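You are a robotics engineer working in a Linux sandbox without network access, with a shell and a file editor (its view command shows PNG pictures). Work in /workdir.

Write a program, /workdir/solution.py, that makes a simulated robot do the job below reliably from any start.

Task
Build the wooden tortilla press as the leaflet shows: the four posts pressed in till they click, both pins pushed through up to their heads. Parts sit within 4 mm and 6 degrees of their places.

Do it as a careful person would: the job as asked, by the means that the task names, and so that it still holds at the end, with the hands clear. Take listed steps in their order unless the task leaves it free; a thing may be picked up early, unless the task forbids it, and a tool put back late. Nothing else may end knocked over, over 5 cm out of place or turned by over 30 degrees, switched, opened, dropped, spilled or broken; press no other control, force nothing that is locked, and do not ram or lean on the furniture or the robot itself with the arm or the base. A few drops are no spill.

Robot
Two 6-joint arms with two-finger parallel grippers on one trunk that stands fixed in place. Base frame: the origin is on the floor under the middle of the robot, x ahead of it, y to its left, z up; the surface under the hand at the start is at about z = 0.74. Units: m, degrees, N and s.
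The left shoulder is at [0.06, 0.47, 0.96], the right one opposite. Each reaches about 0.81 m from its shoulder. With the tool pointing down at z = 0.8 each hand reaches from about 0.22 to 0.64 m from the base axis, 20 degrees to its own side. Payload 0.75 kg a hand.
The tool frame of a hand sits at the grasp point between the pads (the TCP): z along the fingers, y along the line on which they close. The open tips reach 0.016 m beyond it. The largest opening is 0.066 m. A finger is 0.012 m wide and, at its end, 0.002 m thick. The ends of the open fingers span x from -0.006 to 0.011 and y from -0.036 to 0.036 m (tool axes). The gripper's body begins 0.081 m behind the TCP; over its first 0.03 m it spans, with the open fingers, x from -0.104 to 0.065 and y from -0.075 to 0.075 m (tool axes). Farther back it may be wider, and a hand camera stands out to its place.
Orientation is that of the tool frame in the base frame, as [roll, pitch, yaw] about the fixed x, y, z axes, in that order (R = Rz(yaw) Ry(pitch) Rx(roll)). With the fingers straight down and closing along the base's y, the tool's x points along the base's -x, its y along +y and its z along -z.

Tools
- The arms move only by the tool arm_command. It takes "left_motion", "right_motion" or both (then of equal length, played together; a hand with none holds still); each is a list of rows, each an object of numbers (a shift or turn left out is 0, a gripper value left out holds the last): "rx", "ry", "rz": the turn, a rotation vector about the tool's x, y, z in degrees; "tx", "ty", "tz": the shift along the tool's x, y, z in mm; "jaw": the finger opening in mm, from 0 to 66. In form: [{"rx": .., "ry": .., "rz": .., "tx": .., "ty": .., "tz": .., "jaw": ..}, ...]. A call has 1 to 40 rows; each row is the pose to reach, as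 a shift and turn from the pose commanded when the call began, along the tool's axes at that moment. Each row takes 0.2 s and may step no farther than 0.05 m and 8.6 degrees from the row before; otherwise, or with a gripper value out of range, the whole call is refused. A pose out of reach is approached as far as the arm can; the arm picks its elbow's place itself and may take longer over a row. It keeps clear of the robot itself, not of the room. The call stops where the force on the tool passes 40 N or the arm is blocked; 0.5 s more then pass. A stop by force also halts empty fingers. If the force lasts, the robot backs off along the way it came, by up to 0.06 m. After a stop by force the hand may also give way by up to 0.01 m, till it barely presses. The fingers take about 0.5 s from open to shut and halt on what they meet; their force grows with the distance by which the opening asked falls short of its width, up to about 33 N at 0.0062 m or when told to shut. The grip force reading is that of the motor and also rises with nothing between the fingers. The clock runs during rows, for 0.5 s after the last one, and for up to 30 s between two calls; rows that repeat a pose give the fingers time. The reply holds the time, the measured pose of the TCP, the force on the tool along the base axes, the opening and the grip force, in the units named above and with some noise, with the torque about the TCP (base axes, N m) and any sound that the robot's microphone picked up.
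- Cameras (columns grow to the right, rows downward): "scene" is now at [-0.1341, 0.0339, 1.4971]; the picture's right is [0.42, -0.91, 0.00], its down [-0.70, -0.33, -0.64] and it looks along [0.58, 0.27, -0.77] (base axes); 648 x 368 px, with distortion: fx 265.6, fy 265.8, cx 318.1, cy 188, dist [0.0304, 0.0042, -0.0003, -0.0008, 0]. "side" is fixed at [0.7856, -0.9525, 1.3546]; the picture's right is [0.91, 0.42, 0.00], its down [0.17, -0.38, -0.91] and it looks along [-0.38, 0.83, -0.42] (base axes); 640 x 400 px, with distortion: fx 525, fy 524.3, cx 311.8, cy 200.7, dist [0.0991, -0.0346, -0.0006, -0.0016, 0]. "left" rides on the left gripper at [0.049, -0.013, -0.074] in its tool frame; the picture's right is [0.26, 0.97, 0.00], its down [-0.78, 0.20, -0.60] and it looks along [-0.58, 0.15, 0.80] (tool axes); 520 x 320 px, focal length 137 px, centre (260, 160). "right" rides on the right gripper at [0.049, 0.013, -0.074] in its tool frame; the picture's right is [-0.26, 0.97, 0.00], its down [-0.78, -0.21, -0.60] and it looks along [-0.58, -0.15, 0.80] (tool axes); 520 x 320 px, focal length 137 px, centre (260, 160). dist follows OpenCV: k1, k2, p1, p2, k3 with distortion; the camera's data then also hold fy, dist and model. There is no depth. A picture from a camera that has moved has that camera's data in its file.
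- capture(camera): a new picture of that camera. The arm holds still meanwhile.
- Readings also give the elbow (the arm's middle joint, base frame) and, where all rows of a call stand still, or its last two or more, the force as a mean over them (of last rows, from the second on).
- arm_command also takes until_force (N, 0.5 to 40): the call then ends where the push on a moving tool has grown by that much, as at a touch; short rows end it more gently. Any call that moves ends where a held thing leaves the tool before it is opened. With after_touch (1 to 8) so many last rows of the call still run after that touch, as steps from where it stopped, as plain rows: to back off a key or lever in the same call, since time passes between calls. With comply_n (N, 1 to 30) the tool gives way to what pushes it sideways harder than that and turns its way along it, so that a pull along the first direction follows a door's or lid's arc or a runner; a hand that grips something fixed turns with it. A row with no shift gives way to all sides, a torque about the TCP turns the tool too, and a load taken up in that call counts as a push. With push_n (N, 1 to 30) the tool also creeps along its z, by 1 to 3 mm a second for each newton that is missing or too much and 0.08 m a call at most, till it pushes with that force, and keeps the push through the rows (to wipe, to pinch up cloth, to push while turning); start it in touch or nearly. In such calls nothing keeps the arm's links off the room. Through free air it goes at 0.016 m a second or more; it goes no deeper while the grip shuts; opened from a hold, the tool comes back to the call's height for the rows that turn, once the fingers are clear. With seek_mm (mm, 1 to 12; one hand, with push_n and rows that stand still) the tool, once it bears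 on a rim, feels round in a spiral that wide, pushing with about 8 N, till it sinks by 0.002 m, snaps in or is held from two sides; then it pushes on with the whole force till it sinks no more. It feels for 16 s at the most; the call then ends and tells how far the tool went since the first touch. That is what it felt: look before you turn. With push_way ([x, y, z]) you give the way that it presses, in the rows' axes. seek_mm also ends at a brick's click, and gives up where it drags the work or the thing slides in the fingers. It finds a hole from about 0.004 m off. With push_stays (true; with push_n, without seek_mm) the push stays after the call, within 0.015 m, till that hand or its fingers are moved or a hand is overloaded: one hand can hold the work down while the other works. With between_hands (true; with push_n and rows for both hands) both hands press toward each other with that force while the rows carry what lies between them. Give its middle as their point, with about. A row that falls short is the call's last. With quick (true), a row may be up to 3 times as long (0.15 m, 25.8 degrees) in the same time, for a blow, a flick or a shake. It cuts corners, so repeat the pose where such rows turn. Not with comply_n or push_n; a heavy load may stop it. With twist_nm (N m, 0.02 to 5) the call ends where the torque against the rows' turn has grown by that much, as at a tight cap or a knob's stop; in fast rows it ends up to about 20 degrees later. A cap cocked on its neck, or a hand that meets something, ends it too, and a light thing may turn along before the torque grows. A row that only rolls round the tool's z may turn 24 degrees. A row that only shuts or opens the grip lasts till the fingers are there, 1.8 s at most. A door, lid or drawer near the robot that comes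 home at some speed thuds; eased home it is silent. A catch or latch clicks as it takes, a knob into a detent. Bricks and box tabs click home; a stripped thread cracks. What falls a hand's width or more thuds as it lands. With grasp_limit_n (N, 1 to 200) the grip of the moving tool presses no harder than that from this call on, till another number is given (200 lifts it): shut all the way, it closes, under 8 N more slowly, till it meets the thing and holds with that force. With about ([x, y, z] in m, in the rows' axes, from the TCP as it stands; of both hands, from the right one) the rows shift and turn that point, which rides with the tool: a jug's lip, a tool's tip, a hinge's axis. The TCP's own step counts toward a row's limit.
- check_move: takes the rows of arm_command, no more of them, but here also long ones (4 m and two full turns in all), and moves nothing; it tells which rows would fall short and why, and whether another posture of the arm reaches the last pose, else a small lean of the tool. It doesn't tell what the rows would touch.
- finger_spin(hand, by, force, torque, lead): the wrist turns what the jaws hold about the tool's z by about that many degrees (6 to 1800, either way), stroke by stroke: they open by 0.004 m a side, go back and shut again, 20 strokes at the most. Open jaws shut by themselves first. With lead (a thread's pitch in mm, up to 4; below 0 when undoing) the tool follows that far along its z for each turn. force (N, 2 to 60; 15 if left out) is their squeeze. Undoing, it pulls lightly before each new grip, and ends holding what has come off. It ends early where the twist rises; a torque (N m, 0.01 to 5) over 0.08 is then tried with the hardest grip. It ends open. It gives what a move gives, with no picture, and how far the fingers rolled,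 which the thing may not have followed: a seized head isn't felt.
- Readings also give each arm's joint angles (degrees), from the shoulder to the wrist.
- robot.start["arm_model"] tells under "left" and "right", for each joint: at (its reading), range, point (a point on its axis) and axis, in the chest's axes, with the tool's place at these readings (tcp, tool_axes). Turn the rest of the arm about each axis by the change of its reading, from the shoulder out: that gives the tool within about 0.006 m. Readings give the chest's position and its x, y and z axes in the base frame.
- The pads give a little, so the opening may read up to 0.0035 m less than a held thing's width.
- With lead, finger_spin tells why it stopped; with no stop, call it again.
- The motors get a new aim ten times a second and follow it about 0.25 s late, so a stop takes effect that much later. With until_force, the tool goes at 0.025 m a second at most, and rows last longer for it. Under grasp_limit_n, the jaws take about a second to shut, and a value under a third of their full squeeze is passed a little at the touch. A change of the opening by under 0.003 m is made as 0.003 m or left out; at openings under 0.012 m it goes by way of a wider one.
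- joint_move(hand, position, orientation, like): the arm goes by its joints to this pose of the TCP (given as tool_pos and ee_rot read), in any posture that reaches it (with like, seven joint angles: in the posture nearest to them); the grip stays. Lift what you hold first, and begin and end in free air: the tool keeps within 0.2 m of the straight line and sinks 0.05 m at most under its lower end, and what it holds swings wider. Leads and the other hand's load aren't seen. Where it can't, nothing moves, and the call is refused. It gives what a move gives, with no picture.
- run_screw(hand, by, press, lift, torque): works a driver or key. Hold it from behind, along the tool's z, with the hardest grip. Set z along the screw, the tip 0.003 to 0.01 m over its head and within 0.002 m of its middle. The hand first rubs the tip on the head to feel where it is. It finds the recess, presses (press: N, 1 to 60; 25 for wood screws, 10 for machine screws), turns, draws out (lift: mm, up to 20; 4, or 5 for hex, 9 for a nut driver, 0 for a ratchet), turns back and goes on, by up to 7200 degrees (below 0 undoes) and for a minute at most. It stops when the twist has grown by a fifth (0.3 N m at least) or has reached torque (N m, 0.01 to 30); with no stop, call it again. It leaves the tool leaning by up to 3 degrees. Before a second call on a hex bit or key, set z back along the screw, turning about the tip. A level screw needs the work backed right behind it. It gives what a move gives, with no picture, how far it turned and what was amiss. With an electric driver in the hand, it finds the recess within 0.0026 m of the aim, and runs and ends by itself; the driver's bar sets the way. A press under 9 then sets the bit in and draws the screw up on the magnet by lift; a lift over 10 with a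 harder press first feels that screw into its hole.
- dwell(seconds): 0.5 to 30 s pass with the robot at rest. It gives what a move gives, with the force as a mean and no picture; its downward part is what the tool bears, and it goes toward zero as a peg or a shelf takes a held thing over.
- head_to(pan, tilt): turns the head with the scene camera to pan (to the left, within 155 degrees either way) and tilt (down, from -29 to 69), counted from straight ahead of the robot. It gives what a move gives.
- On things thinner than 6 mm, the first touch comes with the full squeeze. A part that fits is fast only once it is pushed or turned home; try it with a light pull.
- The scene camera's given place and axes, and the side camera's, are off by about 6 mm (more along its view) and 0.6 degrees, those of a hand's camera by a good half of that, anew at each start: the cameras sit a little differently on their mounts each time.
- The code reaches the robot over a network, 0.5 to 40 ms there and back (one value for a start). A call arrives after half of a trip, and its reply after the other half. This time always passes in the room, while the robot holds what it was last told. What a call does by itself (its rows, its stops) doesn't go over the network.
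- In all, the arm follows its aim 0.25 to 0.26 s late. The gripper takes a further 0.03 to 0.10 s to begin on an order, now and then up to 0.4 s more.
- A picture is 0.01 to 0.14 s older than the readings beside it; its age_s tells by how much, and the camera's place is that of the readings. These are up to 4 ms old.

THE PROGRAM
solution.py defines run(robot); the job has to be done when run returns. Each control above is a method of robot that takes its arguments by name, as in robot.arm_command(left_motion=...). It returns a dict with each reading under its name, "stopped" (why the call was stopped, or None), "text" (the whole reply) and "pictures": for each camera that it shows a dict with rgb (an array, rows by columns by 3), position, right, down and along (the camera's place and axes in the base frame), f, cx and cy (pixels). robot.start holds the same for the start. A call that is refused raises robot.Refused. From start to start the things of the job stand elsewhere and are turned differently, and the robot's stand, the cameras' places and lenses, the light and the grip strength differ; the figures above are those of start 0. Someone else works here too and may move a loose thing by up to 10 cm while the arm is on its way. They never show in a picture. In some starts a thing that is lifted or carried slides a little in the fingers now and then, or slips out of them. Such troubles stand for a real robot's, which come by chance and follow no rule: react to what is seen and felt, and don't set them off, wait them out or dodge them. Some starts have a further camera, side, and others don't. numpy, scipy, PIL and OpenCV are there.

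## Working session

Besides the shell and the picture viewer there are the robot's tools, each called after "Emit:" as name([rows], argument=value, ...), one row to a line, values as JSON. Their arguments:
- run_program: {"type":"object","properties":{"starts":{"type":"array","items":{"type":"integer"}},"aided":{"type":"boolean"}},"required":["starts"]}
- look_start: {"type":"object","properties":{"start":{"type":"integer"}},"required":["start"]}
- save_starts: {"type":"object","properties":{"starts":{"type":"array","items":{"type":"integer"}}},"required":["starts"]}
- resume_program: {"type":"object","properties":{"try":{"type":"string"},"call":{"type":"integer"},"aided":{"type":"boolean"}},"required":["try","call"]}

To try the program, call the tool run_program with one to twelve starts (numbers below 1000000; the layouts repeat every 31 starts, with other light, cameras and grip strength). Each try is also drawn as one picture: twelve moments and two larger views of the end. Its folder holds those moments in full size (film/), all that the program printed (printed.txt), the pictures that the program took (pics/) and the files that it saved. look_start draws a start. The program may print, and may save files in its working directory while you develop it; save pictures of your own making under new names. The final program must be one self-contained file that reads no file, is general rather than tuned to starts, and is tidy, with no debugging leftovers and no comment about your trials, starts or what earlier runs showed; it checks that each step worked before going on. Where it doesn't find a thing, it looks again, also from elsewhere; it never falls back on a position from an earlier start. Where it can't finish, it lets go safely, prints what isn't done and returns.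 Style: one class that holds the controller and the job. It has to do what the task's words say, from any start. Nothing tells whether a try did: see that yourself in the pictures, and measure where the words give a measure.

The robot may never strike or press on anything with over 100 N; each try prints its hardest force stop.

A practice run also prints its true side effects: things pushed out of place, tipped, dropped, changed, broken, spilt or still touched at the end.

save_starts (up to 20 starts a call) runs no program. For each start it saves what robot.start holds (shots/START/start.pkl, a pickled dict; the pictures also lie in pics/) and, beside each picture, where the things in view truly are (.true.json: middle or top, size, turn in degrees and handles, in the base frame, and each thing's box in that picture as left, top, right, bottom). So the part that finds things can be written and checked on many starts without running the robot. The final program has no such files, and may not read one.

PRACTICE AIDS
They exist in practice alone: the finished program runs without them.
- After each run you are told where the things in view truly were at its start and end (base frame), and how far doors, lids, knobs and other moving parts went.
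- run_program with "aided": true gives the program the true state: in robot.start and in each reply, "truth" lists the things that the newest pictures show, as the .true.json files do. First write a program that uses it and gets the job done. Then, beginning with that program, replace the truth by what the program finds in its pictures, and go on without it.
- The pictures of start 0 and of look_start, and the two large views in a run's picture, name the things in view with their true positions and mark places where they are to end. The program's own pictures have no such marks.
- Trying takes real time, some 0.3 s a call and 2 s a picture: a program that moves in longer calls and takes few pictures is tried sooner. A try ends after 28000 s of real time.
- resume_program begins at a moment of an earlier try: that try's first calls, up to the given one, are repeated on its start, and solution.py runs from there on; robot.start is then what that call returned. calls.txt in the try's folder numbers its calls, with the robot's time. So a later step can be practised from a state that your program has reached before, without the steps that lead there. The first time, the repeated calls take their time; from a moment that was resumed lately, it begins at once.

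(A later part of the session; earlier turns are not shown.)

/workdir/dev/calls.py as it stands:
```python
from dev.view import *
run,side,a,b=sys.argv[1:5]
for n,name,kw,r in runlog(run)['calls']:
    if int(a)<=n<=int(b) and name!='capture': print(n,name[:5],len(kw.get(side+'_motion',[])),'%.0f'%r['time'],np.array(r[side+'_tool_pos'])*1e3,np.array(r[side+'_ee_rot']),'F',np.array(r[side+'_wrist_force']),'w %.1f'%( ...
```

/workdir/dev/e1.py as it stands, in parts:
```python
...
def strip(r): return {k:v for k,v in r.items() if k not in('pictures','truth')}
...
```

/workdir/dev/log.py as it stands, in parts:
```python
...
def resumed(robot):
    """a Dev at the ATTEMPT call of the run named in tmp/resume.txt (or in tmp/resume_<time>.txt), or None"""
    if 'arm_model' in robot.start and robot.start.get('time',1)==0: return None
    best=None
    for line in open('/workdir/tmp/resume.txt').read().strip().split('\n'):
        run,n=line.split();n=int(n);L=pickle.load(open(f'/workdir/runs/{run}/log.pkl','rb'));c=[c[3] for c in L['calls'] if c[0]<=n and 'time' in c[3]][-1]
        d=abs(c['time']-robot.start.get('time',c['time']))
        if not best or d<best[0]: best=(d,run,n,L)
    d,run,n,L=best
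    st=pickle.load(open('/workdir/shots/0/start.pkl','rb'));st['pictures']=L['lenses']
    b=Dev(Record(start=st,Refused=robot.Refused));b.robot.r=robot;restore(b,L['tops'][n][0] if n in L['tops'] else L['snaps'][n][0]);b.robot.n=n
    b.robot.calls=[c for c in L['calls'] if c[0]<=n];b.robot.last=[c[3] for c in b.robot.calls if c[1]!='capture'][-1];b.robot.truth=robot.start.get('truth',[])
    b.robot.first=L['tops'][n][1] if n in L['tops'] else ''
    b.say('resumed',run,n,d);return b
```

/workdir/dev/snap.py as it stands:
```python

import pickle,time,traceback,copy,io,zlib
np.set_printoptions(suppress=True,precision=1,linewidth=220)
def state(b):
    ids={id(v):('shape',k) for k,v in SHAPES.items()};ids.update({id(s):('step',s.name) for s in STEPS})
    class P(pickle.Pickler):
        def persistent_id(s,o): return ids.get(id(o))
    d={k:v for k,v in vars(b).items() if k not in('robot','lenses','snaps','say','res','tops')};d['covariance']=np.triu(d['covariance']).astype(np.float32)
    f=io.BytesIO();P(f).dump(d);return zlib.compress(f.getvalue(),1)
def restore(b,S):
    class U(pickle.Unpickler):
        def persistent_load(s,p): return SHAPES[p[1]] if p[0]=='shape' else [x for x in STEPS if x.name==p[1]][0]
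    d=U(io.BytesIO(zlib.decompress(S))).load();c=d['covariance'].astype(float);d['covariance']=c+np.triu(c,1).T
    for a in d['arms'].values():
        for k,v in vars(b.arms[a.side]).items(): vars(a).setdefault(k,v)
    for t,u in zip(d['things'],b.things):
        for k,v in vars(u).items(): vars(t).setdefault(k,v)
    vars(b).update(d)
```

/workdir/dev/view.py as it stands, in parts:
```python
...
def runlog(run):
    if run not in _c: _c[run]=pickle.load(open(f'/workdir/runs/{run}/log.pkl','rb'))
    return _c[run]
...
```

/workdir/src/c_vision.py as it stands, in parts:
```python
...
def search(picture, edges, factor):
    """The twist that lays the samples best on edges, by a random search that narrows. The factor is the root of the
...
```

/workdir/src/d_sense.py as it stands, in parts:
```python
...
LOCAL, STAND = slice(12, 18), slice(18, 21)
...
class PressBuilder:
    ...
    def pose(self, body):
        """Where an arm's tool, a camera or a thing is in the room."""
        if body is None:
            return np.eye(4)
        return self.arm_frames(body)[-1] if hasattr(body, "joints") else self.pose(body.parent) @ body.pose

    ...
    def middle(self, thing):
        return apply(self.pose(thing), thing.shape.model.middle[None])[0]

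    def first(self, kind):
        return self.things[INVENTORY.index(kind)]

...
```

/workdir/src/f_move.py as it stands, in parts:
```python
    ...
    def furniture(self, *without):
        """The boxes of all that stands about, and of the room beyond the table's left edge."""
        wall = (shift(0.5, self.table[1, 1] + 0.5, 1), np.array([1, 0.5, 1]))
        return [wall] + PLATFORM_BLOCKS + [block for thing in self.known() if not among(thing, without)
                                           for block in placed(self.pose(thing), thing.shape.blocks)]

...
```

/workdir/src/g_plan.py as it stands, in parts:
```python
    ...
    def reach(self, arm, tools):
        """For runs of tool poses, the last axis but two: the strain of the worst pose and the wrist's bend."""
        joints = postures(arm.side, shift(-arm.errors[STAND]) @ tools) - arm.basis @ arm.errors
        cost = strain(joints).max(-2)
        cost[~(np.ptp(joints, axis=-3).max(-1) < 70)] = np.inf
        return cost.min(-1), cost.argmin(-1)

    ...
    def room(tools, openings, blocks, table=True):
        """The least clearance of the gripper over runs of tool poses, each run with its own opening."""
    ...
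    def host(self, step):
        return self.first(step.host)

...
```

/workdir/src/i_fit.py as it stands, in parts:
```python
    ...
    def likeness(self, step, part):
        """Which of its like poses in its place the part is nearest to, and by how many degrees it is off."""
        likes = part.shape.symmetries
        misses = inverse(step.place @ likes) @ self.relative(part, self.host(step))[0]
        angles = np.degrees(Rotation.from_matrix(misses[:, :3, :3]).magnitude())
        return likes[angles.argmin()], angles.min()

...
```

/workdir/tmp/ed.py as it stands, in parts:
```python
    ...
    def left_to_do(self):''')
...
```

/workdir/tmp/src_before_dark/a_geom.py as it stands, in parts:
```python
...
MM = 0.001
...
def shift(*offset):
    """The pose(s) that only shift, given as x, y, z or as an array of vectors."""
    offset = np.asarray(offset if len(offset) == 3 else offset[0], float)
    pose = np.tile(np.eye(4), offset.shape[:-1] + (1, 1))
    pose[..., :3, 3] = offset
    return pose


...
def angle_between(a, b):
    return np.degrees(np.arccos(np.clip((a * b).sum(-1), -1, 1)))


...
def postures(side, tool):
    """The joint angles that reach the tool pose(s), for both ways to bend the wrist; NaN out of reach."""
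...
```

```bash
cd /workdir; ./py dev/calls.py 020_start47 left 412 445; ./py dev/calls.py 020_start47 right 425 445; cat > tmp/a.py <<'E'
from dev.view import *
b=top('020_start47',434)
for s,a in b.arms.items(): print(s,a.joints,b.pose(a)[:3,3]*1e3,a.aim,a.opening)
print(b.pose(b.base))
for t in b.things: print(t.kind,b.middle(t)*1e3,t.found,t.sure)
for n,name,kw,r in runlog('020_start47')['calls']:
    if 435<=n<=436:
        print(n,name,{k:len(v) for k,v in kw.items()},r['left_joint angles'],r['right_joint angles'],r['text'][:600])
E
./py tmp/a.py
```

```text
413 arm_c 22 635 [276.4  97.4 908.4] [135.5  56.1  40.1] F [ 0.2 -0.1  1.7] w 66.0 0.1
414 arm_c 1 636 [274.6  98.1 890.4] [135.7  56.   39.9] F [ 0.7 -0.3  1.8] w 66.0 0.0
416 arm_c 0 638 [274.4  98.1 890.1] [135.7  56.   40. ] F [ 0.  -0.7  1.1] w 66.0 0.0
419 arm_c 0 639 [274.3  97.9 889.9] [135.8  56.   40. ] F [ 0.6 -0.1  1.9] w 66.0 0.2
420 arm_c 0 640 [274.1  98.  889.8] [135.8  56.   40. ] F [-0.1  0.3  1.6] w 66.0 0.0
421 arm_c 0 642 [274.   98.  889.7] [135.9  56.1  40. ] F [-0.2  0.5  1.7] w 66.0 0.1
422 arm_c 0 643 [273.8  98.1 889.5] [135.9  56.1  40.1] F [1.  0.3 1.4] w 66.0 0.0
425 arm_c 0 645 [273.3  98.1 889.4] [136.   56.1  40.1] F [ 0.6 -0.3  2.5] w 66.0 0.1
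428 arm_c 0 647 [273.1  98.1 889.2] [136.   56.1  40.1] F [0.3 0.2 1.4] w 66.0 0.0
429 arm_c 0 648 [273.1  98.2 889.2] [136.1  56.1  40.1] F [1.3 0.5 1.7] w 66.0 0.1
430 arm_c 0 650 [272.9  98.2 889. ] [136.1  56.1  40.2] F [0.  0.1 1.8] w 66.0 0.1
431 arm_c 22 652 [504.  237.7 995.4] [134.1  41.9  94.7] F [ 0.9  0.5 -0.7] w 66.0 0.2
432 arm_c 1 653 [517.5 233.8 991.6] [133.3  42.   93.9] F [-3.5  2.4  1.5] w 66.0 0.1
433 arm_c 0 655 [519.1 234.8 992.8] [133.   42.5  94.4] F [-1.3  1.5  0. ] w 66.0 0.0
435 arm_c 0 659 [519.6 234.9 993. ] [133.   42.7  94.5] F [-1.8  1.2  1. ] w 66.0 0.1
436 arm_c 22 662 [483.3 -29.2 884.4] [96.1 -4.2 20.9] F [ 1.9 -1.7  0.4] w 34.9 0.1
437 arm_c 1 663 [482.9 -29.3 884.8] [95.9 -4.2 20.8] F [ 1.9 -1.8 -0.3] w 34.9 0.0
438 arm_c 1 664 [482.8 -28.8 884.8] [95.9 -4.2 20.6] F [ 0.1 -0.8 -0.2] w 46.9 0.0
439 arm_c 7 666 [467.   19.6 887.6] [96.2 -3.8 20.7] F [ 3.  -2.9 -3.1] w 46.9 0.1
440 joint 0 667 [475.   22.6 889.7] [96.1 -3.2 22.2] F [-2.2  1.3 -1.4] w 46.9 0.1
441 arm_c 0 668 [475.6  22.3 890.5] [96.  -3.2 22.3] F [-1.1  0.  -0.7] w 46.9 0.1
442 arm_c 0 668 [475.7  22.3 890.8] [96.  -3.2 22.3] F [-0.9 -0.6 -1.5] w 46.9 0.0
443 arm_c 22 674 [314.1 -18.8 950.5] [-174.2   24.8  167. ] F [ 1.1  0.2 -2.2] w 34.9 0.2
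444 arm_c 5 675 [264.3  -5.8 904.2] [-175.8   17.4 -176.6] F [ 0.9 -0.1  1. ] w 34.9 0.1
425 arm_c 4 645 [332.6 -10.  851.6] [ 166.8    2.2 -177.4] F [-3.  -4.7  0.3] w 6.6 31.7
428 arm_c 1 647 [333.  -10.1 851.6] [ 166.8    2.2 -177.4] F [ 0.2 -0.4 -1.6] w 6.6 31.8
429 arm_c 1 648 [332.5 -10.7 851.5] [ 167.     2.1 -177.4] F [-0.8 -1.3 -0.6] w 17.5 0.1
430 arm_c 6 650 [331.5 -20.1 887.8] [ 167.4    2.  -177.3] F [-0.3  1.2 -2.4] w 17.5 0.0
431 arm_c 0 652 [331.8 -20.1 888.9] [ 167.3    2.1 -177.3] F [ 1.4  1.4 -2.1] w 17.5 0.0
432 arm_c 0 653 [331.9 -20.  889.2] [ 167.3    2.1 -177.4] F [ 0.8  2.4 -1.8] w 17.5 0.3
433 arm_c 5 655 [306.3 -39.5 940.2] [ 170.2   15.9 -156.5] F [ 3.   5.2 -0.4] w 65.5 0.1
435 arm_c 14 659 [ 391.7 -472.8 1110.4] [-180.    12.6  179.9] F [ 4.1 -0.7  1.8] w 65.5 0.0
436 arm_c 0 662 [ 391.4 -473.  1110.3] [-180.    12.6  179.9] F [ 1.  -1.1  0.7] w 65.5 0.0
437 arm_c 0 663 [ 391.5 -472.9 1110.3] [-180.    12.6  179.9] F [ 0.   0.2 -0.3] w 65.5 0.1
438 arm_c 0 664 [ 391.4 -472.9 1110.3] [-180.    12.6  179.9] F [ 0.8 -0.4  0.3] w 65.5 0.0
439 arm_c 0 666 [ 391.4 -472.9 1110.2] [-180.    12.6  179.9] F [ 1.4 -0.2  0.8] w 65.5 0.0
440 joint 0 667 [ 391.4 -472.9 1110.2] [-180.    12.6  179.9] F [0.3 0.4 0.9] w 65.5 0.2
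441 arm_c 1 668 [ 391.4 -472.9 1110.2] [-180.    12.6  179.9] F [-1.6  0.2 -0.1] w 65.5 0.1
442 arm_c 1 668 [ 391.5 -472.9 1110.3] [-180.    12.6  179.9] F [-1.6  0.3 -0.1] w 65.5 0.0
443 arm_c 0 674 [ 391.8 -473.  1110.4] [-180.    12.7  179.9] F [-0.9  0.1 -0.3] w 65.5 0.1
444 arm_c 0 675 [ 391.8 -473.  1110.5] [-180.    12.7  179.9] F [-1.7  0.   0.2] w 65.5 0.1
left [-26.8   5.7 116.4  25.1  -2.1  14. ] [520.2 239.7 988.7] [  0.1 -13.4  94.8  -0.2  84.6   0.3] 0.066
right [60.9 17.9 91.1 -2.1 52.5 37. ] [304.6 -34.5 942. ] [61.2 15.8 91.4 -2.2 52.2 36.8] 0.0655
[[-0.   1.  -0.   0.4]
 [-1.  -0.  -0.   0.1]
 [-0.   0.   1.   0.8]
 [ 0.   0.   0.   1. ]]
base [378.3  98.5 750.9] True True
plate [379.6 113.9 784.8] True True
leaflet [708.1  37.5 876.1] True True
board [ 471.2 -185.5  749.7] True True
tall post [350.1  -2.2 801. ] True True
tall post [397.2  -4.1 801.1] True True
short post [359.4 201.1 777. ] True True
short post [406.3 199.1 777. ] True True
block [378.5  97.9 812.6] True True
rest [ 288.2 -163.6  750. ] True True
lever [380.4 107.3 840.7] True True
pin [323.1  -0.5 839.6] True True
pin [383.2 199.9 793.7] True True
435 arm_command {'right_motion': 14} [26.8, 5.7, 0.0, 116.4, -22.9, -2.1, -16.2] [-0.5, -13.0, 0.0, 95.4, 0.1, 85.0, -0.5] time: 658.8
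left_tool_pos: [0.5196, 0.2349, 0.993]
left_ee_rot: [133.0, 42.7, 94.5]
left_wrist_force: [-1.8, 1.2, 1.0]
left_ft_torque: [0.03, 0.06, 0.01]
left_gripper_width: 0.066
left_grip_force: 0.1
left_joint angles: [26.8, 5.7, 0.0, 116.4, -22.9, -2.1, -16.2]
left_elbow: [0.14, 0.43, 1.2531]
right_tool_pos: [0.3917, -0.4728, 1.1104]
right_ee_rot: [-180.0, 12.6, 179.9]
right_wrist_force: [4.1, -0.7, 1.8]
right_ft_torque: [0.0, -0.03, -0.03]
right_gripper_width: 0.0655
right_grip_force: 0.0
right_joint angles: [-0.5, -13.0, 0.0, 95.4, 0.1, 85.0, -0.5]
right_elbow: [0.051, -0.47, 1.266]
right
436 arm_command {'left_motion': 22} [41.8, 47.3, 0.0, 88.3, -38.6, -45.8, -68.2] [-0.6, -13.0, 0.0, 95.5, 0.1, 85.0, -0.5] time: 662.3
left_tool_pos: [0.4833, -0.0292, 0.8844]
left_ee_rot: [96.1, -4.2, 20.9]
left_wrist_force: [1.9, -1.7, 0.4]
left_ft_torque: [0.07, 0.02, 0.07]
left_gripper_width: 0.0349
left_grip_force: 0.1
left_joint angles: [41.8, 47.3, 0.0, 88.3, -38.6, -45.8, -68.2]
left_elbow: [0.2541, 0.2959, 1.1201]
right_tool_pos: [0.3914, -0.473, 1.1103]
right_ee_rot: [-180.0, 12.6, 179.9]
right_wrist_force: [1.0, -1.1, 0.7]
right_ft_torque: [-0.02, 0.08, -0.03]
right_gripper_width: 0.0655
right_grip_force: 0.0
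right_joint angles: [-0.6, -13.0, 0.0, 95.5, 0.1, 85.0, -0.5]
right_elbow: [0.0501, -0.47, 1.26
```

```bash
cd /workdir; cat > tmp/a.py <<'E'
from dev.view import *
for n,name,kw,r in runlog('020_start47')['calls']:
    if n in (413,414,430,431,432):
        t=r['text'].split('\n')
        print(n,name,{k:len(v) for k,v in kw.items()},r['left_joint angles'],[l for l in t if not l.startswith(('left_','right_','chest','head','time'))],list(r.keys()))
import glob,collections
C=collections.Counter()
for d in sorted(glob.glob('runs/0[12]?_start*')):
    run=d.split('/')[1]
    if run<'017':continue
    try: L=pickle.load(open(d+'/log.pkl','rb'))
    except Exception: continue
    for n,name,kw,r in L['calls']:
        if name=='capture': continue
        for l in r['text'].split('\n'):
            if not l.startswith(('left_','right_','chest','head','time')) and l.strip():
                import re
                k=re.sub(r'[-\d.]+','#',l)[:200]
                C[k]+=1
                if C[k]<=6 and len(l)>30 and 'snap' not in l: print(run,n,l[:260])
for k,v in C.most_common(): print(v,k)
E
./py tmp/a.py 2>&1 | cut -c1-420
```

```text
413 arm_command {'left_motion': 22} [41.2, 12.7, 0.0, 134.2, -67.5, -48.5, 8.0] ["left joints allow a turn about the tool's z of: [180.0, -160.0]"] ['stopped', 'text', 'time', 'left_tool_pos', 'left_ee_rot', 'left_wrist_force', 'left_ft_torque', 'left_gripper_width', 'left_grip_force', 'left_joint angles', 'left_elbow', 'right_tool_pos', 'right_ee_rot', 'right_wrist_force', 'right_ft_torque', 'right_gripper_width', '
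414 arm_command {'left_motion': 1} [41.2, 16.0, 0.0, 134.6, -64.9, -49.9, 3.7] ["left joints allow a turn about the tool's z of: [170.0, -170.0]"] ['stopped', 'text', 'time', 'left_tool_pos', 'left_ee_rot', 'left_wrist_force', 'left_ft_torque', 'left_gripper_width', 'left_grip_force', 'left_joint angles', 'left_elbow', 'right_tool_pos', 'right_ee_rot', 'right_wrist_force', 'right_ft_torque', 'right_gripper_width', 'r
430 arm_command {'right_motion': 6} [41.3, 16.1, 0.0, 134.8, -64.8, -50.1, 3.6] ["right joints allow a turn about the tool's z of: [120.0, -220.0]"] ['stopped', 'text', 'time', 'left_tool_pos', 'left_ee_rot', 'left_wrist_force', 'left_ft_torque', 'left_gripper_width', 'left_grip_force', 'left_joint angles', 'left_elbow', 'right_tool_pos', 'right_ee_rot', 'right_wrist_force', 'right_ft_torque', 'right_gripper_width', 
431 arm_command {'left_motion': 22} [27.3, 3.0, 0.0, 118.7, -56.1, -0.8, 16.9] ["left hand out of reach, approached as far as the arm can: row 10 (row 10: the arm can't take that pose from this posture; short by 0.009 m and 2.0 degrees)", "left joints allow a turn about the tool's z of: [310.0, -230.0]"] ['stopped', 'text', 'time', 'left_tool_pos', 'left_ee_rot', 'left_wrist_force', 'left_ft_torque', 'left_gripper_wi
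432 arm_command {'left_motion': 1} [26.8, 5.7, 0.0, 116.4, -41.9, -1.9, 2.2] ["left joints allow a turn about the tool's z of: [180.0, -210.0]"] ['stopped', 'text', 'time', 'left_tool_pos', 'left_ee_rot', 'left_wrist_force', 'left_ft_torque', 'left_gripper_width', 'left_grip_force', 'left_joint angles', 'left_elbow', 'right_tool_pos', 'right_ee_rot', 'right_wrist_force', 'right_ft_torque', 'right_gripper_width', 'rig
017_start1 5 left joints allow a turn about the tool's z of: [170.0, -170.0]
017_start1 7 left joints allow a turn about the tool's z of: [120.0, -220.0]
017_start1 9 left joints allow a turn about the tool's z of: [220.0, -120.0]
017_start1 11 left joints allow a turn about the tool's z of: [170.0, -170.0]
017_start1 12 right joints allow a turn about the tool's z of: [180.0, -170.0]
017_start1 14 right joints allow a turn about the tool's z of: [120.0, -220.0]
017_start1 16 right joints allow a turn about the tool's z of: [230.0, -110.0]
017_start1 18 right joints allow a turn about the tool's z of: [170.0, -170.0]
017_start1 19 right joints allow a turn about the tool's z of: [150.0, -200.0]
017_start1 21 right joints allow a turn about the tool's z of: [120.0, -230.0]
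017_start1 25 left joints allow a turn about the tool's z of: [110.0, -230.0]
017_start1 29 left joints allow a turn about the tool's z of: [180.0, -160.0]
017_start7 358 stops so far: 1, the hardest at 46 N
017_start7 358 stopped in row 1 (left hand): the force on the tool passed its limit at 46 N (the readings are from after the stop); the commanded pose is now the measured one
017_start7 359 stops so far: 1, the hardest at 46 N
017_start7 360 stops so far: 1, the hardest at 46 N
017_start7 361 stops so far: 1, the hardest at 46 N
017_start7 362 stops so far: 1, the hardest at 46 N
017_start7 363 stops so far: 1, the hardest at 46 N
017_start8 168 stopped in row 1 (left hand): the held thing left the tool; the commanded pose is now the measured one
018_start0 126 stopped in row 6 (left hand): the held thing left the tool; the commanded pose is now the measured one
020_start46 383 stopped in row 6 (left hand): the held thing left the tool; the commanded pose is now the measured one
020_start47 431 left hand out of reach, approached as far as the arm can: row 10 (row 10: the arm can't take that pose from this posture; short by 0.009 m and 2.0 degrees)
020_start47 436 stopped in row 15 (left hand): the force on the tool passed its limit at 46 N (the readings are from after the stop); the commanded pose is now the measured one
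8695 left joints allow a turn about the tool's z of: [#, #]
4025 right joints allow a turn about the tool's z of: [#, #]
240 stops so far: #, the hardest at # N
131 heard: snap
3 stopped in row # (left hand): the held thing left the tool; the commanded pose is now the measured one
2 stopped in row # (left hand): the force on the tool passed its limit at # N (the readings are from after the stop); the commanded pose is now the measured one
1 heard: pop
1 left hand out of reach, approached as far as the arm can: row # (row #: the arm can't take that pose from this posture; short by # m and # degrees)
```

```bash
cd /workdir; cat > tmp/a.py <<'E'
from dev.view import *
b=top('020_start53',355);step=b.left_to_do()[0];part=[t for t in b.things if t.step is step][0]
self=b
print(b.pose(b.base),b.middle(part),b.middle(b.first('leaflet')),{s:a.errors[:6] for s,a in b.arms.items()})
shape, like = part.shape, self.likeness(step, part)[0]
tools, ends = self.pose(part) @ shape.grips, self.pose(self.host(step)) @ step.place @ like @ shape.grips
runs = np.stack([tools @ shift(0, 0, -0.05), tools, ends, ends @ shift(0, 0, -0.04)], 1)
tilt, gap = angle_between(tools[:, :3, 2], -Z), np.zeros(len(tools))
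index = np.flatnonzero((tilt < 72) & (shape.widths > 0.01))
gap[index] = self.room(ends[index, None], shape.widths[index], self.furniture(part))
print(len(index),(gap>0.5*MM).sum())
for s,a in b.arms.items():
    c,_=b.reach(a,runs)
    ok=np.isfinite(c)&(tilt<72)&(shape.widths>0.01)
    print(s,ok.sum(),(ok&(gap>0.5*MM)).sum())
    for i in np.flatnonzero(ok)[np.argsort(-gap[ok])][:12]:
        print('  ',ends[i,:3,2].round(2).tolist(),'tilt %.0f gap %.1f strain %.1f'%(tilt[i],gap[i]*1e3,c[i]),'y',shape.grips[i][1,3]*1e3, 'room',b.room(runs[i:i+1],shape.widths[i:i+1]+0.006,b.furniture())*1e3)
    for k in range(4): print('   pose',k,(np.isfinite(b.reach(a,runs[:,k:k+1])[0])&(gap>0.5*MM)).sum())
    J=postures(s,shift(-a.errors[STAND])@runs[gap>0.5*MM])[:,:,0]-a.basis@a.errors
    print(np.nanmax(J[:,:,2],0))
E
./py tmp/a.py 2>&1 | cut -c1-220
```

```text
/workdir/tmp/a.py:20: RuntimeWarning: All-NaN slice encountered
  print(np.nanmax(J[:,:,2],0))
[[-0.  -1.   0.   0.5]
 [ 1.  -0.   0.   0.2]
 [-0.   0.   1.   0.8]
 [ 0.   0.   0.   1. ]] [0.6 0.1 0.8] [0.7 0.2 0.9] {'left': array([-0.2,  0.1, -0.1,  1.9, -0.4, -0.5]), 'right': array([ 0.8,  0.7, -0.4, -1.7, -1.1, -0. ])}
584 74
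left 125 0
   [0.26, -0.48, -0.84] tilt 32 gap -1.5 strain 0.2 y -11.757874763926022 room [-0.4]
   [0.26, -0.48, -0.84] tilt 32 gap -2.0 strain 0.3 y -13.310789034541148 room [-2.]
   [0.26, -0.48, -0.84] tilt 32 gap -2.0 strain 0.5 y -4.0304681536134765 room [-2.3]
   [0.26, -0.48, -0.84] tilt 32 gap -3.1 strain 0.1 y -8.757874763926024 room [-1.9]
   [0.5, -0.22, -0.84] tilt 30 gap -3.1 strain 0.0 y -8.464101615137755 room [-1.9]
   [0.5, 0.0, -0.87] tilt 26 gap -3.1 strain 2.7 y -1.5358983848622454 room [-3.1]
   [0.26, -0.48, -0.84] tilt 32 gap -3.4 strain 0.1 y -10.310789034541148 room [-2.1]
   [0.5, -0.22, -0.84] tilt 30 gap -3.8 strain 0.0 y -11.464101615137755 room [-2.4]
   [0.26, -0.48, -0.84] tilt 32 gap -3.8 strain 0.5 y -1.0304681536134774 room [-4.2]
   [0.5, -0.22, -0.84] tilt 30 gap -4.0 strain 0.0 y -1.5358983848622454 room [-3.3]
   [0.5, 0.0, -0.87] tilt 26 gap -4.0 strain 1.7 y 1.464101615137754 room [-3.2]
   [0.71, 0.01, -0.71] tilt 41 gap -4.5 strain 0.2 y -5.34314575050762 room [-3.2]
   pose 0 0
   pose 1 0
   pose 2 3
   pose 3 4
[26.9  nan 58.5 64.1]
right 0 0
   pose 0 0
   pose 1 0
   pose 2 0
   pose 3 0
[ nan  nan  nan 31.1]
```

```bash
cd /workdir; sed -n '/ATTEMPT green post 2/,/ATTEMPT red post 1/p' runs/020_start53/log.txt | cut -c1-200 | head -150
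```

```text
 78   149 ATTEMPT green post 2
 78   149      cpu plan_drag 9.8
 78   149 pick short post left
 80   164   look left *short_post:0.91/127(0.8mm 0.5d)
 84   167   look left *short_post:0.91/132(0.5mm 0.2d)
 87   170   close: miss [-0.3 -0.5  0.5  0.1 -0.  -0. ] grip at [ 0. 12.  3.] z [ 0. -1.  0.] w 0.03 cost 7.9
 88   171   closed 28.8 32.4
 90   173   look left *short_post:0.87/119(1.4mm 1.1d)
 90   173 hand_over left short post 
 93   180   look left *short_post:0.84/122(0.0mm 0.3d)
 95   184   look right *short_post:0.79/69(0.5mm 0.7d)
 97   186   look right *short_post:0.86/79(0.3mm 0.4d)
 99   188   close: miss [-1.  -0.2 -0.2  0.   0.2  0.1] grip at [-5.7  0.  44.3] z [ 0.7 -0.  -0.7] w 0.0146 cost 6.9
100   189   closed 14.5 31.3
103   192   look left *short_post:0.91/107(1.0mm 0.3d)
104   192   look right *short_post:0.84/97(0.2mm 0.4d)
106   198 approach right green post 2
108   202   look right *base:0.93/384(1.2mm 0.1d) *short_post:0.81/93(2.0mm 2.6d)
108   202      mid est [-101.2   23.4   58.2] true [-102.   23.   59.] yaw 1 tilt 1 base [0.509, 0.172] 90.0
108   202 enter right
110   204   look right *base:0.96/361(0.2mm 0.2d) *short_post:0.83/96(0.6mm 2.0d)
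110   204      mid est [-101.8   24.6   39.1] true [-103.   24.   39.] yaw 0 tilt 3 base [0.509, 0.172] 90.0
115   208   settle 5 calls miss [2.2 1.4 2.5] [-0.3 -0.   0.3]
116   210   adv to 10 F0: off [ 0.5 -0.7 15.1] rot [-0.1 -0.4 -0. ] F [-0.2  0.5  2.2] w 14.5
117   212   adv to 24 F0: off [ 0.2 -0.1 22.8] rot [ 0.1 -0.  -0.2] F [ 0.2 -0.9 -0.3] w 14.5
118   212   look right *base:0.94/368(0.6mm 0.2d) *short_post:0.85/97(0.1mm 0.3d)
118   212      mid est [-101.9   23.3   37.5] true [-103.   23.   38.] yaw 0 tilt 2 base [0.509, 0.172] 90.0
119   214   adv to 10 F0: off [ 0.6 -0.5 14.6] rot [-0.2 -0.4 -0.2] F [-0.2 -0.5  0.9] w 14.5
120   216   adv to 24 F0: off [-0.5  0.8 21.2] rot [ 0.1  0.2 -0.3] F [-1.4  0.  -0.3] w 14.5
121   216   look right *base:0.96/356(0.3mm 0.1d) *short_post:0.83/97(0.1mm 0.2d)
121   216      mid est [-102.1   24.3   36.2] true [-103.   24.   37.] yaw 0 tilt 1 base [0.509, 0.172] 90.0
122   218   adv to 10 F0: off [ 0.4  0.6 14.8] rot [-0.3 -0.3  0. ] F [-2.   2.6  1.4] w 14.5
123   220   adv to 24 F0: off [-0.9  0.8 22.3] rot [-0.   0.1 -0.2] F [ 1.4 -0.2  0.5] w 14.5
124   220   look right *base:0.96/361(0.5mm 0.2d) *short_post:0.83/95(0.1mm 0.1d)
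124   220      mid est [-102.7   24.4   37. ] true [-104.   24.   37.] yaw 0 tilt 1 base [0.509, 0.172] 90.0
129   224   settle 5 calls miss [-0.9 -1.6 -1.4] [ 0.2  0.1 -0.2]
130   225   adv to 10 F0: off [-0.3 -1.9 15.8] rot [-0.4 -0.6 -0.2] F [ 0.1 -0.5  3.7] w 14.5
131   227   adv to 24 F0: off [ 0.  -1.2 24.3] rot [-0.3 -0.3 -0.2] F [ 0.7 -1.4  0.5] w 14.5
132   227   look right *base:0.96/367(0.9mm 0.0d) *short_post:0.83/95(0.1mm 0.1d)
132   227      mid est [-102.    22.    39.4] true [-103.   22.   39.] yaw 0 tilt 1 base [0.509, 0.172] 90.0
134   230   adv to 10 F0: off [ 0.7  0.6 14.5] rot [-0.2 -0.2  0. ] F [-4.4  4.4  1.6] w 14.5
135   231   adv to 24 F0: off [-1.6  2.  20. ] rot [ 0.1  0.2 -0. ] F [ 5.2 -5.9  0.1] w 14.5
136   231   look right *base:0.94/361(0.4mm 0.1d) *short_post:0.78/95(0.1mm 0.0d)
136   231      mid est [-103.3   25.7   34.7] true [-104.   25.   35.] yaw 1 tilt 1 base [0.509, 0.172] 90.0
140   236   adv to 10 F0: off [-0.7 -1.4 15.8] rot [-0.1 -0.6 -0.2] F [0.3 0.3 4.9] w 14.5
141   238   adv to 24 F0: off [-3.9 -0.  19. ] rot [0.1 0.4 0.1] F [-1.   0.   1.3] w 14.5
143   238   look right *base:0.93/368(0.4mm 0.1d) *short_post:0.87/95(0.1mm 0.1d)
143   238      mid est [-104.8   23.7   35.1] true [-106.   23.   36.] yaw 0 tilt 2 base [0.509, 0.172] 90.0
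146   242   adv to 10 F0: off [ 0.3 -0.2 15.7] rot [-0.3 -0.4  0.1] F [-4.4  4.8  1.9] w 14.5
147   243   adv to 24 F0: off [-1.4  1.5 20.8] rot [ 0.1  0.3 -0.1] F [ 5.  -5.2  0.1] w 14.5
148   243   look right *base:0.96/357(0.3mm 0.1d) *short_post:0.78/95(0.1mm 0.1d)
148   243      mid est [-103.1   24.9   35.5] true [-104.   24.   36.] yaw 0 tilt 2 base [0.509, 0.172] 90.0
149   245   adv to 10 F0: off [-1.2  1.3 15.7] rot [ 0.2 -0.2 -0.3] F [-4.   2.7  4.5] w 14.5
150   247   adv to 24 F0: off [-1.3 -1.  24.4] rot [-0.1 -0.2 -0.2] F [ 3.3 -4.   0.1] w 14.5
151   247   look right *base:0.96/371(0.4mm 0.1d) *short_post:0.79/95(0.1mm 0.2d)
151   247      mid est [-103.3   22.7   39.2] true [-105.   22.   40.] yaw 0 tilt 1 base [0.509, 0.172] 90.0
153   250   adv to 10 F0: off [ 0.6 -1.6 15.6] rot [-0.1 -0.6 -0.3] F [-6.8  8.1  3.4] w 14.5
154   252   adv to 24 F0: off [-1.  -1.  22.1] rot [-0.3 -0.1 -0.3] F [ 6.1 -7.3 -0.3] w 14.5
155   252   look right *base:0.95/370(0.1mm 0.1d) *short_post:0.83/94(0.1mm 0.1d)
155   252      mid est [-102.7   22.7   37.1] true [-104.   22.   38.] yaw 0 tilt 2 base [0.509, 0.172] 90.0
157   254   adv to 10 F0: off [-0.5 -0.1 15.8] rot [-0.2 -0.1 -0.2] F [-6.2  8.3  3.6] w 14.5
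158   256   adv to 24 F0: off [-1.4  0.1 24.2] rot [-0.2 -0.3 -0.3] F [ 7.2 -8.2 -0.3] w 14.5
159   256   look right *base:0.96/372(0.2mm 0.1d) *short_post:0.81/94(0.2mm 0.1d)
159   256      mid est [-103.4   23.6   39.2] true [-105.   23.   40.] yaw 0 tilt 2 base [0.509, 0.172] 90.0
162   259   adv to 10 F0: off [ 0.8  0.6 15.8] rot [-0.  -0.6 -0.3] F [-1.   1.4  4.3] w 14.5
163   261   adv to 24 F0: off [-0.4  1.9 22.1] rot [-0.  -0.3  0. ] F [ 5.5 -5.9  0.6] w 14.5
164   261   look right *base:0.95/365(0.1mm 0.1d) *short_post:0.83/94(0.1mm 0.1d)
164   261      mid est [-102.3   25.5   36.9] true [-104.   25.   38.] yaw 0 tilt 2 base [0.509, 0.172] 90.0
165   263   adv to 10 F0: off [ 0.9  1.8 15.8] rot [-0.  -0.6 -0.3] F [-4.9  3.1  6.1] w 14.5
166   265   adv to 24 F0: off [-0.2  2.4 23.2] rot [0.  0.1 0.2] F [-1.1  0.5  0.7] w 14.5
166   265 SETBACK the green post 2 does not go in @ carry_out > enter
166   265 ATTEMPT green post 2
166   265 recover
167   266   adv to 45 F0: off [-0.4 -0.  41.6] rot [ 0.1 -0.1  0.1] F [0.5 0.9 0.2] w 14.5
167   266 withdraw left
169   268 withdraw right
171   270 approach right green post 2
173   272   look right *base:0.93/382(0.4mm 0.2d) *short_post:0.80/93(0.1mm 0.1d)
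173   272      mid est [-101.4   22.5   61.9] true [-103.   22.   62.] yaw 0 tilt 2 base [0.509, 0.172] 90.0
173   272 enter right
175   273   look right *base:0.95/370(0.1mm 0.1d) *short_post:0.79/94(0.2mm 0.1d)
175   273      mid est [-101.5   23.2   39.6] true [-103.   23.   40.] yaw 0 tilt 2 base [0.509, 0.172] 90.0
177   275   adv to 10 F0: off [ 2.1  0.3 13.1] rot [-0.1 -0.2 -0. ] F [ 1.2 -0.7  2. ] w 14.5
178   276   adv to 7 F1: off [0.6 1.1 6. ] rot [-0.2 -0.   0.4] F [-0.6  2.2  2.1] w 14.5
179   276   look right *base:0.97/352(1.3mm 0.8d) *short_post:0.66/70(0.2mm 0.1d)
179   276 press right 
180   278    !! arm_command None ['heard: snap']
180   278   adv to 0 F3: off [-0.7 -0.9 -0.4] rot [-0.7  0.5  0.5] F [ 6.3 -5.4  8.4] w 14.5
180   278 release right
184   282   look right *base:0.91/381(0.8mm 0.4d) *short_post:0.88/76(0.7mm 0.1d)
184   282 ATTEMPT red post 1
```

```bash
cd /workdir; cat > dev/poststat.py <<'E'
import sys,glob,re
for run in sys.argv[1:]:
  for d in sorted(glob.glob(f'/workdir/runs/{run}_start*')):
    out=[];cur=None
    for l in open(d+'/log.txt'):
        m=re.search(r'approach \w+ (.*)',l)
        if m: cur=[m.group(1).strip(),0,0,''];out.append(cur)
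        if cur and re.search(r'adv to (10|6|24|21|72) F0',l): cur[1]+=1
        if cur and 'snap' in l: cur[3]='!'
        m=re.search(r'adv to 0 F(\d+)',l)
        if cur and m: cur[2]=int(m.group(1))
    print(d.split('/')[-1].ljust(12),' '.join('%s:%d%s'%(''.join(w[0] for w in c[0].split())+' '*0,c[1],'(%d%s)'%(c[2],c[3]) if 'post' in c[0] else '') for c in out))
E
./py dev/poststat.py 018 019 020
```

```text
018_start0   gp1:1(24!) gp2:3(9!) rp1:1(9!) rp2:1(19!) tp:1 potp:2 pb:1 l:1 potl:3
018_start10  
018_start11  gp1:1(9!)
018_start17  gp1:1(14!)
018_start18  gp1:1(9!) gp2:1(24!) rp1:1(24!) rp2:1(19!) tp:1 potp:1 pb:1 l:2 potl:1
018_start19  gp1:1(24!) gp2:1(9!) rp1:1(19!) rp2:1(9!) tp:1 potp:1 pb:1 l:1 potl:2
018_start2   
018_start20  gp1:1(9!) gp2:1(14!) rp1:1(9!)
018_start21  
018_start4   gp1:1(14!)
018_start5   gp1:1(19!) gp2:1(14!) rp1:1(14!) rp2:3(9!) tp:1 potp:1 pb:1 l:1 potl:1
018_start6   
019_start10  gp1:7(19!) gp2:3(19!) rp1:1(9!) rp2:1(19!) tp:1 potp:1 pb:1 l:1 potl:8 potl:4
019_start11  gp1:1(9!) gp2:1(19!) rp1:1(9!) rp2:1(24!) tp:1 potp:1 pb:1 l:1 potl:2
019_start12  gp1:1(24!) gp2:1(9!) rp1:1(19!) rp2:1(14!) tp:1 potp:1 pb:1 l:2 potl:2
019_start13  gp1:1(9!) gp2:1(9!) rp1:3(14!) rp2:1(14!) tp:2 potp:1 pb:1 l:1 potl:1
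019_start17  gp1:1(9!) gp2:1(9!) rp1:1(14!) rp2:3(9!) tp:1 potp:2 pb:1 l:1 potl:1
019_start2   gp1:1(14!) gp2:1(14!) rp1:1(19!) rp2:1(9!) tp:1 potp:1 pb:1 l:1 potl:1
019_start20  gp1:5(19!) gp2:1(9!) rp1:1(9!) rp2:1(9!) tp:1 potp:1 pb:1 l:1 potl:1
019_start21  gp1:1(14!) gp2:1(9!) rp1:3(14!) rp2:1(9!) tp:1 potp:1 pb:1 l:1 potl:2
019_start3   gp1:1(24!) gp2:1(29!) rp1:1(14!) rp2:3(9!) tp:1 potp:1 pb:1 l:1 potl:8 potl:6
019_start4   gp1:1(14!) gp2:1(9!) rp1:1(24!) rp2:1(14!) tp:1 potp:6 pb:1 l:2 potl:1
019_start6   gp1:1(9!) gp2:1(19!) rp1:1(9!) rp2:1(19!) tp:1 potp:2 pb:2 l:1 potl:1
019_start9   gp1:1(9!) gp2:1(14!) rp1:1(14!) rp2:1(9!) tp:1 potp:1 pb:1 l:1 potl:1
020_start38  gp1:1(9!) gp2:1(9!) rp1:1(9!) rp2:1(19!) tp:1 potp:1 pb:2 l:1 potl:1
020_start45  gp1:1(29!) gp2:1(9!) rp1:1(9!) rp2:1(9!) tp:1 potp:1 pb:1 l:2 potl:2
020_start46  gp1:1(29!) gp2:1(9!) rp1:1(19!) rp2:1(24!) tp:1 potp:1 pb:1 l:1 potl:1
020_start47  gp1:1(24!) gp2:1(9!) rp1:1(9!) rp2:1(14!) tp:1 potp:1 pb:1 l:1 potl:1
020_start53  gp1:1(9!) gp2:24(0) gp2:1(3!) rp1:1(9!) rp2:1(24!) tp:1 potp:1
020_start54  gp1:1(9!) gp2:1(14!) rp1:1(9!) rp2:1(9!) tp:1 potp:1 pb:1 l:1 potl:3
020_start55  gp1:1(9!) gp2:1(3!) rp1:1(14!) rp2:1(9!) tp:1 potp:1 pb:1 l:1 potl:1
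020_start56  gp1:1(9!) gp2:1(3!) rp1:1(9!) rp2:1(19!) tp:1 potp:2 pb:1 l:1 potl:1
020_start57  gp1:1(14!) gp2:1(19!) rp1:1(14!) rp2:1(9!) tp:0 tp:1 potp:2 pb:2 l:1 potl:2
020_start58  gp1:1(14!) gp2:15(33) gp2:1(33)
020_start60  gp1:1(9!) gp2:1(9!) rp1:1(24!) rp2:1(14!) tp:1 potp:1 pb:1 l:1 potl:1
020_start61  gp1:1(9!) gp2:1(14!) rp1:1(9!) rp2:1(14!) tp:1 potp:1 pb:1 l:1 potl:2
```

```bash
cd /workdir; sed -n '/ATTEMPT green post 2/,$p' runs/020_start58/log.txt | cut -c1-200 | head -110
```

```text
 84   169 ATTEMPT green post 2
 84   169      cpu plan_drag 6.3
 84   169 pick short post left
 87   182   look left *short_post:0.82/155(0.4mm 0.4d)
 89   184   look left *short_post:0.82/163(0.4mm 0.4d)
 92   187   close: miss [ 0.7 -0.9 -0.7 -0.1  0.2 -0.2] grip at [ 0. 12. 28.] z [ 0. -1.  0.] w 0.03 cost 8.4
 93   188   closed 28.8 32.6
 95   190   look left *short_post:0.71/152(1.0mm 2.2d)
 95   190 hand_over left short post 
 98   200   look left *short_post:0.78/149(1.7mm 0.5d)
100   204   look right *short_post:0.68/99(2.1mm 3.9d)
104   207   look right *short_post:0.55/108(0.7mm 0.6d)
106   209   close: miss [-0.4  0.2  0.2 -0.1 -0.1  0.1] grip at [-0.8  0.  -5.6] z [-0.3  0.   1. ] w 0.0146 cost 7.6
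107   210   closed 14.4 33.0
110   213   look left *short_post:0.76/111(0.7mm 0.4d)
111   213   look right *short_post:0.64/98(0.2mm 0.5d)
111   213 hand_over right short post 
115   225   look right *short_post:0.70/99(0.1mm 0.2d)
117   230   look left *short_post:0.60/46(1.4mm 0.3d)
119   232   look left *short_post:0.61/56(0.6mm 0.2d)
122   235   close: miss [ 0.7  0.5  0.2 -0.1  0.1  0. ] grip at [ 5.4  0.  37.8] z [-0.3  0.  -1. ] w 0.0146 cost 4.4
123   236   closed 14.4 33.1
126   238   look right *short_post:0.52/103(1.1mm 1.3d)
127   238   look left *short_post:0.60/27(0.2mm 0.2d)
128   244 approach left green post 2
131   250   look left *base:0.84/183(0.4mm 0.2d) *short_post:0.90/28(0.3mm 0.1d)
131   250      mid est [-99.7  25.7  60.7] true [-100.5   25.8   60. ] yaw 1 tilt 5 base [0.39, 0.307] -3.0
131   250 enter left
133   251   look left *base:0.87/197(0.2mm 0.1d) *short_post:0.75/28(0.1mm 0.1d)
133   251      mid est [-100.    23.6   38.5] true [-100.4   23.8   38. ] yaw 1 tilt 4 base [0.39, 0.307] -3.0
137   255   adv to 10 F0: off [ 4.  -0.2 15.6] rot [-0.4 -0.7  0.1] F [ 1.2  0.2 16.6] w 14.4
138   256   adv to 24 F0: off [ 2.9  0.6 25.5] rot [-0.1 -0.5  0.4] F [ 0.4  0.9 -2. ] w 14.4
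140   257   look left *base:0.85/192(0.1mm 0.1d) *short_post:0.94/27(0.3mm 0.3d)
140   257      mid est [-101.3   24.5   39.7] true [-102.4   24.7   39. ] yaw 0 tilt 9 base [0.39, 0.307] -3.0
142   260   adv to 10 F0: off [ 2.1 -0.2 15.1] rot [-0.1 -0.6  0.1] F [ 2.2  2.9 17.5] w 14.4
143   261   adv to 24 F0: off [ 0.1 -1.  23.3] rot [-0.2 -0.6 -0.1] F [-0.9  0.1 -3. ] w 14.4
144   261   look left *base:0.88/191(0.3mm 0.1d) *short_post:0.90/28(0.3mm 0.2d)
144   261      mid est [-101.7   22.5   38.2] true [-104.3   22.6   39. ] yaw 0 tilt 12 base [0.39, 0.307] -3.0
147   264   adv to 10 F0: off [ 0.8  1.2 15.2] rot [-0.2 -0.7  0.2] F [ 1.2  1.9 18.1] w 14.4
148   266   adv to 24 F0: off [-0.4  1.2 23.6] rot [-0.2 -0.6 -0. ] F [-1.   0.7 -3. ] w 14.4
149   266   look left *base:0.85/189(0.2mm 0.1d) *short_post:0.63/28(0.1mm 0.2d)
149   266      mid est [-102.3   24.8   38.5] true [-105.4   24.5   39. ] yaw 0 tilt 15 base [0.39, 0.307] -3.0
154   271   adv to 10 F0: off [-0.6  1.1 15.3] rot [ 0.  -0.2  0. ] F [ 0.4  1.3 17.9] w 14.4
155   272   adv to 24 F0: off [-1.3 -2.6 24.6] rot [-0.1 -0.3  0.3] F [-0.7  0.6 -2. ] w 14.4
156   272   look left *base:0.86/182(0.2mm 0.0d) *short_post:0.67/28(0.1mm 0.2d)
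156   272      mid est [-103.    21.1   39.6] true [-106.3   21.5   41. ] yaw 0 tilt 18 base [0.39, 0.307] -3.0
158   274   adv to 10 F0: off [ 0.5 -1.2 14.9] rot [-0.4 -0.2  0.2] F [ 0.9  0.5 15.9] w 14.4
159   276   adv to 24 F0: off [ 0.6 -0.5 23.8] rot [-0.2 -0.2  0. ] F [-1.2  0.6 -2.1] w 14.4
160   276   look left *base:0.86/196(0.3mm 0.1d) *short_post:0.63/28(0.1mm 0.1d)
160   276      mid est [-101.2   22.8   38.7] true [-105.3   22.5   40. ] yaw 0 tilt 20 base [0.39, 0.307] -3.0
162   278   adv to 10 F0: off [ 0.1 -0.2 14.5] rot [-0.  -0.3 -0.1] F [ 1.4  3.  16.6] w 14.4
163   280   adv to 24 F0: off [ 1.2 -0.5 24.4] rot [ 0.1 -0.3 -0.4] F [-0.5  1.3 -3. ] w 14.4
164   280   look left *base:0.87/196(0.3mm 0.1d) *short_post:0.62/28(0.1mm 0.2d)
164   280      mid est [-100.6   23.    39.3] true [-104.4   23.6   41. ] yaw 0 tilt 22 base [0.39, 0.307] -3.0
167   283   adv to 10 F0: off [-0.5  1.2 14.2] rot [0.1 0.2 0.1] F [ 0.4  2.6 17.6] w 14.4
168   284   adv to 7 F1: off [ 3.7  1.1 12.7] rot [ 0.  -0.9 -0.2] F [ 4.1  3.  17.2] w 14.6
169   285   adv to 24 F0: off [ 2.1 -0.8 24.8] rot [ 0.1 -0.4 -0.1] F [-0.3  0.9 -3.3] w 14.4
171   286   look left *base:0.83/183(0.2mm 0.1d) *short_post:0.57/28(0.1mm 0.1d)
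171   286      mid est [-103.1   22.4   40. ] true [-108.3   22.4   43. ] yaw 0 tilt 29 base [0.39, 0.307] -3.0
174   290   adv to 10 F0: off [-1.5  0.7 12.1] rot [ 0.1 -0.1 -0.1] F [ 0.7  2.6 12.5] w 14.4
175   290   adv to 7 F1: off [ 0.7  1.1 10.8] rot [ 0.  -0.6 -0.4] F [ 2.8  2.3 14.3] w 14.6
176   290   look left *base:0.85/180(0.6mm 0.1d) *short_post:0.54/29(0.1mm 0.1d)
176   290 press left 
177   292   adv to 0 F3: off [9.5 0.3 4. ] rot [-0.2 -1.8 -0.1] F [ 6.3  1.4 14. ] w 14.6
178   293   adv to 0 F9: off [12.   0.5  1.2] rot [-0.1 -2.3 -0.2] F [ 7.6 -1.1 13. ] w 14.4
179   293   adv to 0 F14: off [ 8.9  2.5 -3.1] rot [ 0.2 -1.7 -0.6] F [ 4.1 -1.5 12.6] w 14.4
180   294   adv to 0 F19: off [ 9.6  2.8 -3.7] rot [ 0.4 -2.1 -1.1] F [ 5.4 -2.1 14.5] w 14.4
181   295   adv to 0 F24: off [10.9  2.9 -4.3] rot [ 0.3 -2.4 -1.2] F [ 5.3 -2.4 15.1] w 14.4
182   296   adv to 0 F29: off [12.7  2.9 -6.3] rot [ 0.5 -2.8 -1.6] F [ 5.4 -4.5 17.2] w 14.4
183   296   adv to 0 F33: off [14.3  2.7 -7.9] rot [ 0.5 -3.3 -1.9] F [ 6.2 -5.4 14.4] w 14.4
183   296 release left
188   302   look left *base:0.95/408(0.4mm 0.1d) *short_post:0.54/57(1.5mm 3.0d)
188   302 appraised green post 2 False off [13.8  2.5 -8.3] rot [ 2.9 -4.7 -2.6] mid est [-90.5  24.5   6.4] true [-91.4  25.2  15. ] yaw -1 tilt 90 base [0.39, 0.307] -3.0
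188   302 ATTEMPT green post 2
188   302 regrip green post 2 short post
190   304   look left *short_post:0.68/46(11.2mm 5.2d)
192   306   look left *short_post:0.64/53(0.1mm 0.7d)
196   310   close: miss [ 1.1 -0.2  0.1  0.1 -0.3 -0.1] grip at [ 4.  0. 39.] z [ 0.  0. -1.] w 0.0146 cost 0.5
197   311   closed 14.4 33.0
197   311 press left 
198   313   adv to 0 F3: off [-0.8  1.2 -1.4] rot [-0.1  0.  -0.2] F [ 2.8 -0.9 -2.7] w 14.4
199   314   adv to 0 F9: off [-2.9  2.7 -4.3] rot [0.4 0.4 0.1] F [ 0.7 -0.2  1.4] w 14.4
200   315   adv to 0 F14: off [-4.7  3.7 -5.9] rot [ 0.5  0.7 -0.3] F [ 0.9 -1.5  0.5] w 14.4
201   316   adv to 0 F19: off [-6.8  4.8 -7.5] rot [ 0.7  1.  -0.3] F [ 0.9 -0.1  1.5] w 14.4
202   316   adv to 0 F24: off [-8.3  5.9 -8.7] rot [ 1.   1.  -0.1] F [1.8 0.2 4.9] w 14.4
203   317   adv to 0 F29: off [-8.3  6.  -8.7] rot [ 1.   1.  -0.5] F [-1.3 -0.4 11.7] w 14.4
204   318   adv to 0 F33: off [-8.2  6.1 -8.7] rot [ 1.   1.  -0.6] F [ 1.6 -1.8 15.6] w 14.4
204   318 release left
209   324   look left *base:0.88/332(0.3mm 0.1d) *short_post:0.69/50(2.7mm 3.1d)
209   324 appraised green post 2 False off [ -8.6   5.4 -10.4] rot [ 3.4 -0.6 -1.7] mid est [-110.7   27.     4.4] true [-124.6   26.5   15. ] yaw 22 tilt 90 base [0.39, 0.307] -3.0
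209   324 ATTEMPT green post 2
209   324 regrip green post 2 short post
212   330   look left *short_post:0.68/44(2.5mm 1.4d)
214   332   look left *short_post:0.54/51(1.2mm 0.1d)
217   334   close: miss [ 0.8 -0.1 -0.5 -0.1  0.2 -0.3] grip at [-4.  0. 36.] z [ 0.  0. -1.] w 0.0146 cost 0.8
218   335   closed 14.4 32.8
218   335 press left 
219   337   adv to 0 F3: off [-1.9  0.5 -1.1] rot [ 0.  -0.2 -0.3] F [-1.  -0.6 -4.3] w 14.4
220   338   adv to 0 F9: off [-5.6  2.3 -4.4] rot [ 0.3  0.8 -0.1] F [ 0.8 -0.3  0.7] w 14.4
221   338   adv to 0 F14: off [-6.9  4.5 -5.3] rot [0.8 1.1 0.1] F [ 0.7 -0.5  0.4] w 14.4
222   339   adv to 0 F19: off [-9.1  4.9 -7.6] rot [0.9 1.6 0. ] F [0.5 0.6 0.9] w 14.4
223   340   adv to 0 F24: off [-10.6   5.4  -9.1] rot [ 0.9  1.8 -0.5] F [ 0.8 -1.9  1.8] w 14.4
224   341   adv to 0 F29: off [-12.6   7.7 -11.4] rot [ 1.3  2.  -0.1] F [0.1 0.3 1. ] w 14.4
225   342   adv to 0 F33: off [-15.2   7.9 -13.3] rot [ 1.4  2.5 -0.6] F [-0.5 -0.5  1.2] w 14.4
225   342 release left
230   347   look left *base:0.98/229(0.4mm 0.1d) *short_post:0.26/56(1.9mm 2.1d)[55mm 3d]
232   350   look left *base:0.84/210(0.2mm 0.1d) *short_post:0.24/46(2.8mm 1.8d)[55mm 3d]
234   352   look left *base:0.86/371(0.9mm 0.3d) *short_post:0.15/68(0.2mm 2.9d)[55mm 3d]
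234   352 appraised green post 2 False off [-15.3   7.9 -13.4] rot [ 1.4  2.5 -0.6] mid est [-115.7   30.6    1.4] true [-147.9   32.3    4. ] yaw 0 tilt 46 base [0.39, 0.307] -3.0
234   352 SETBACK the green post 2 has not stayed in its place @ carry_out > appraise > appraise
```

```bash
cd /workdir; F=4 W=110,85 N=3 ./py dev/view.py 020_start58:100 020_start58:104 020_start58:110 020_start58:111 020_start58:117 020_start58:119 020_start58:126 020_start58:127 020_start58:133
```

```text
(no output)
```

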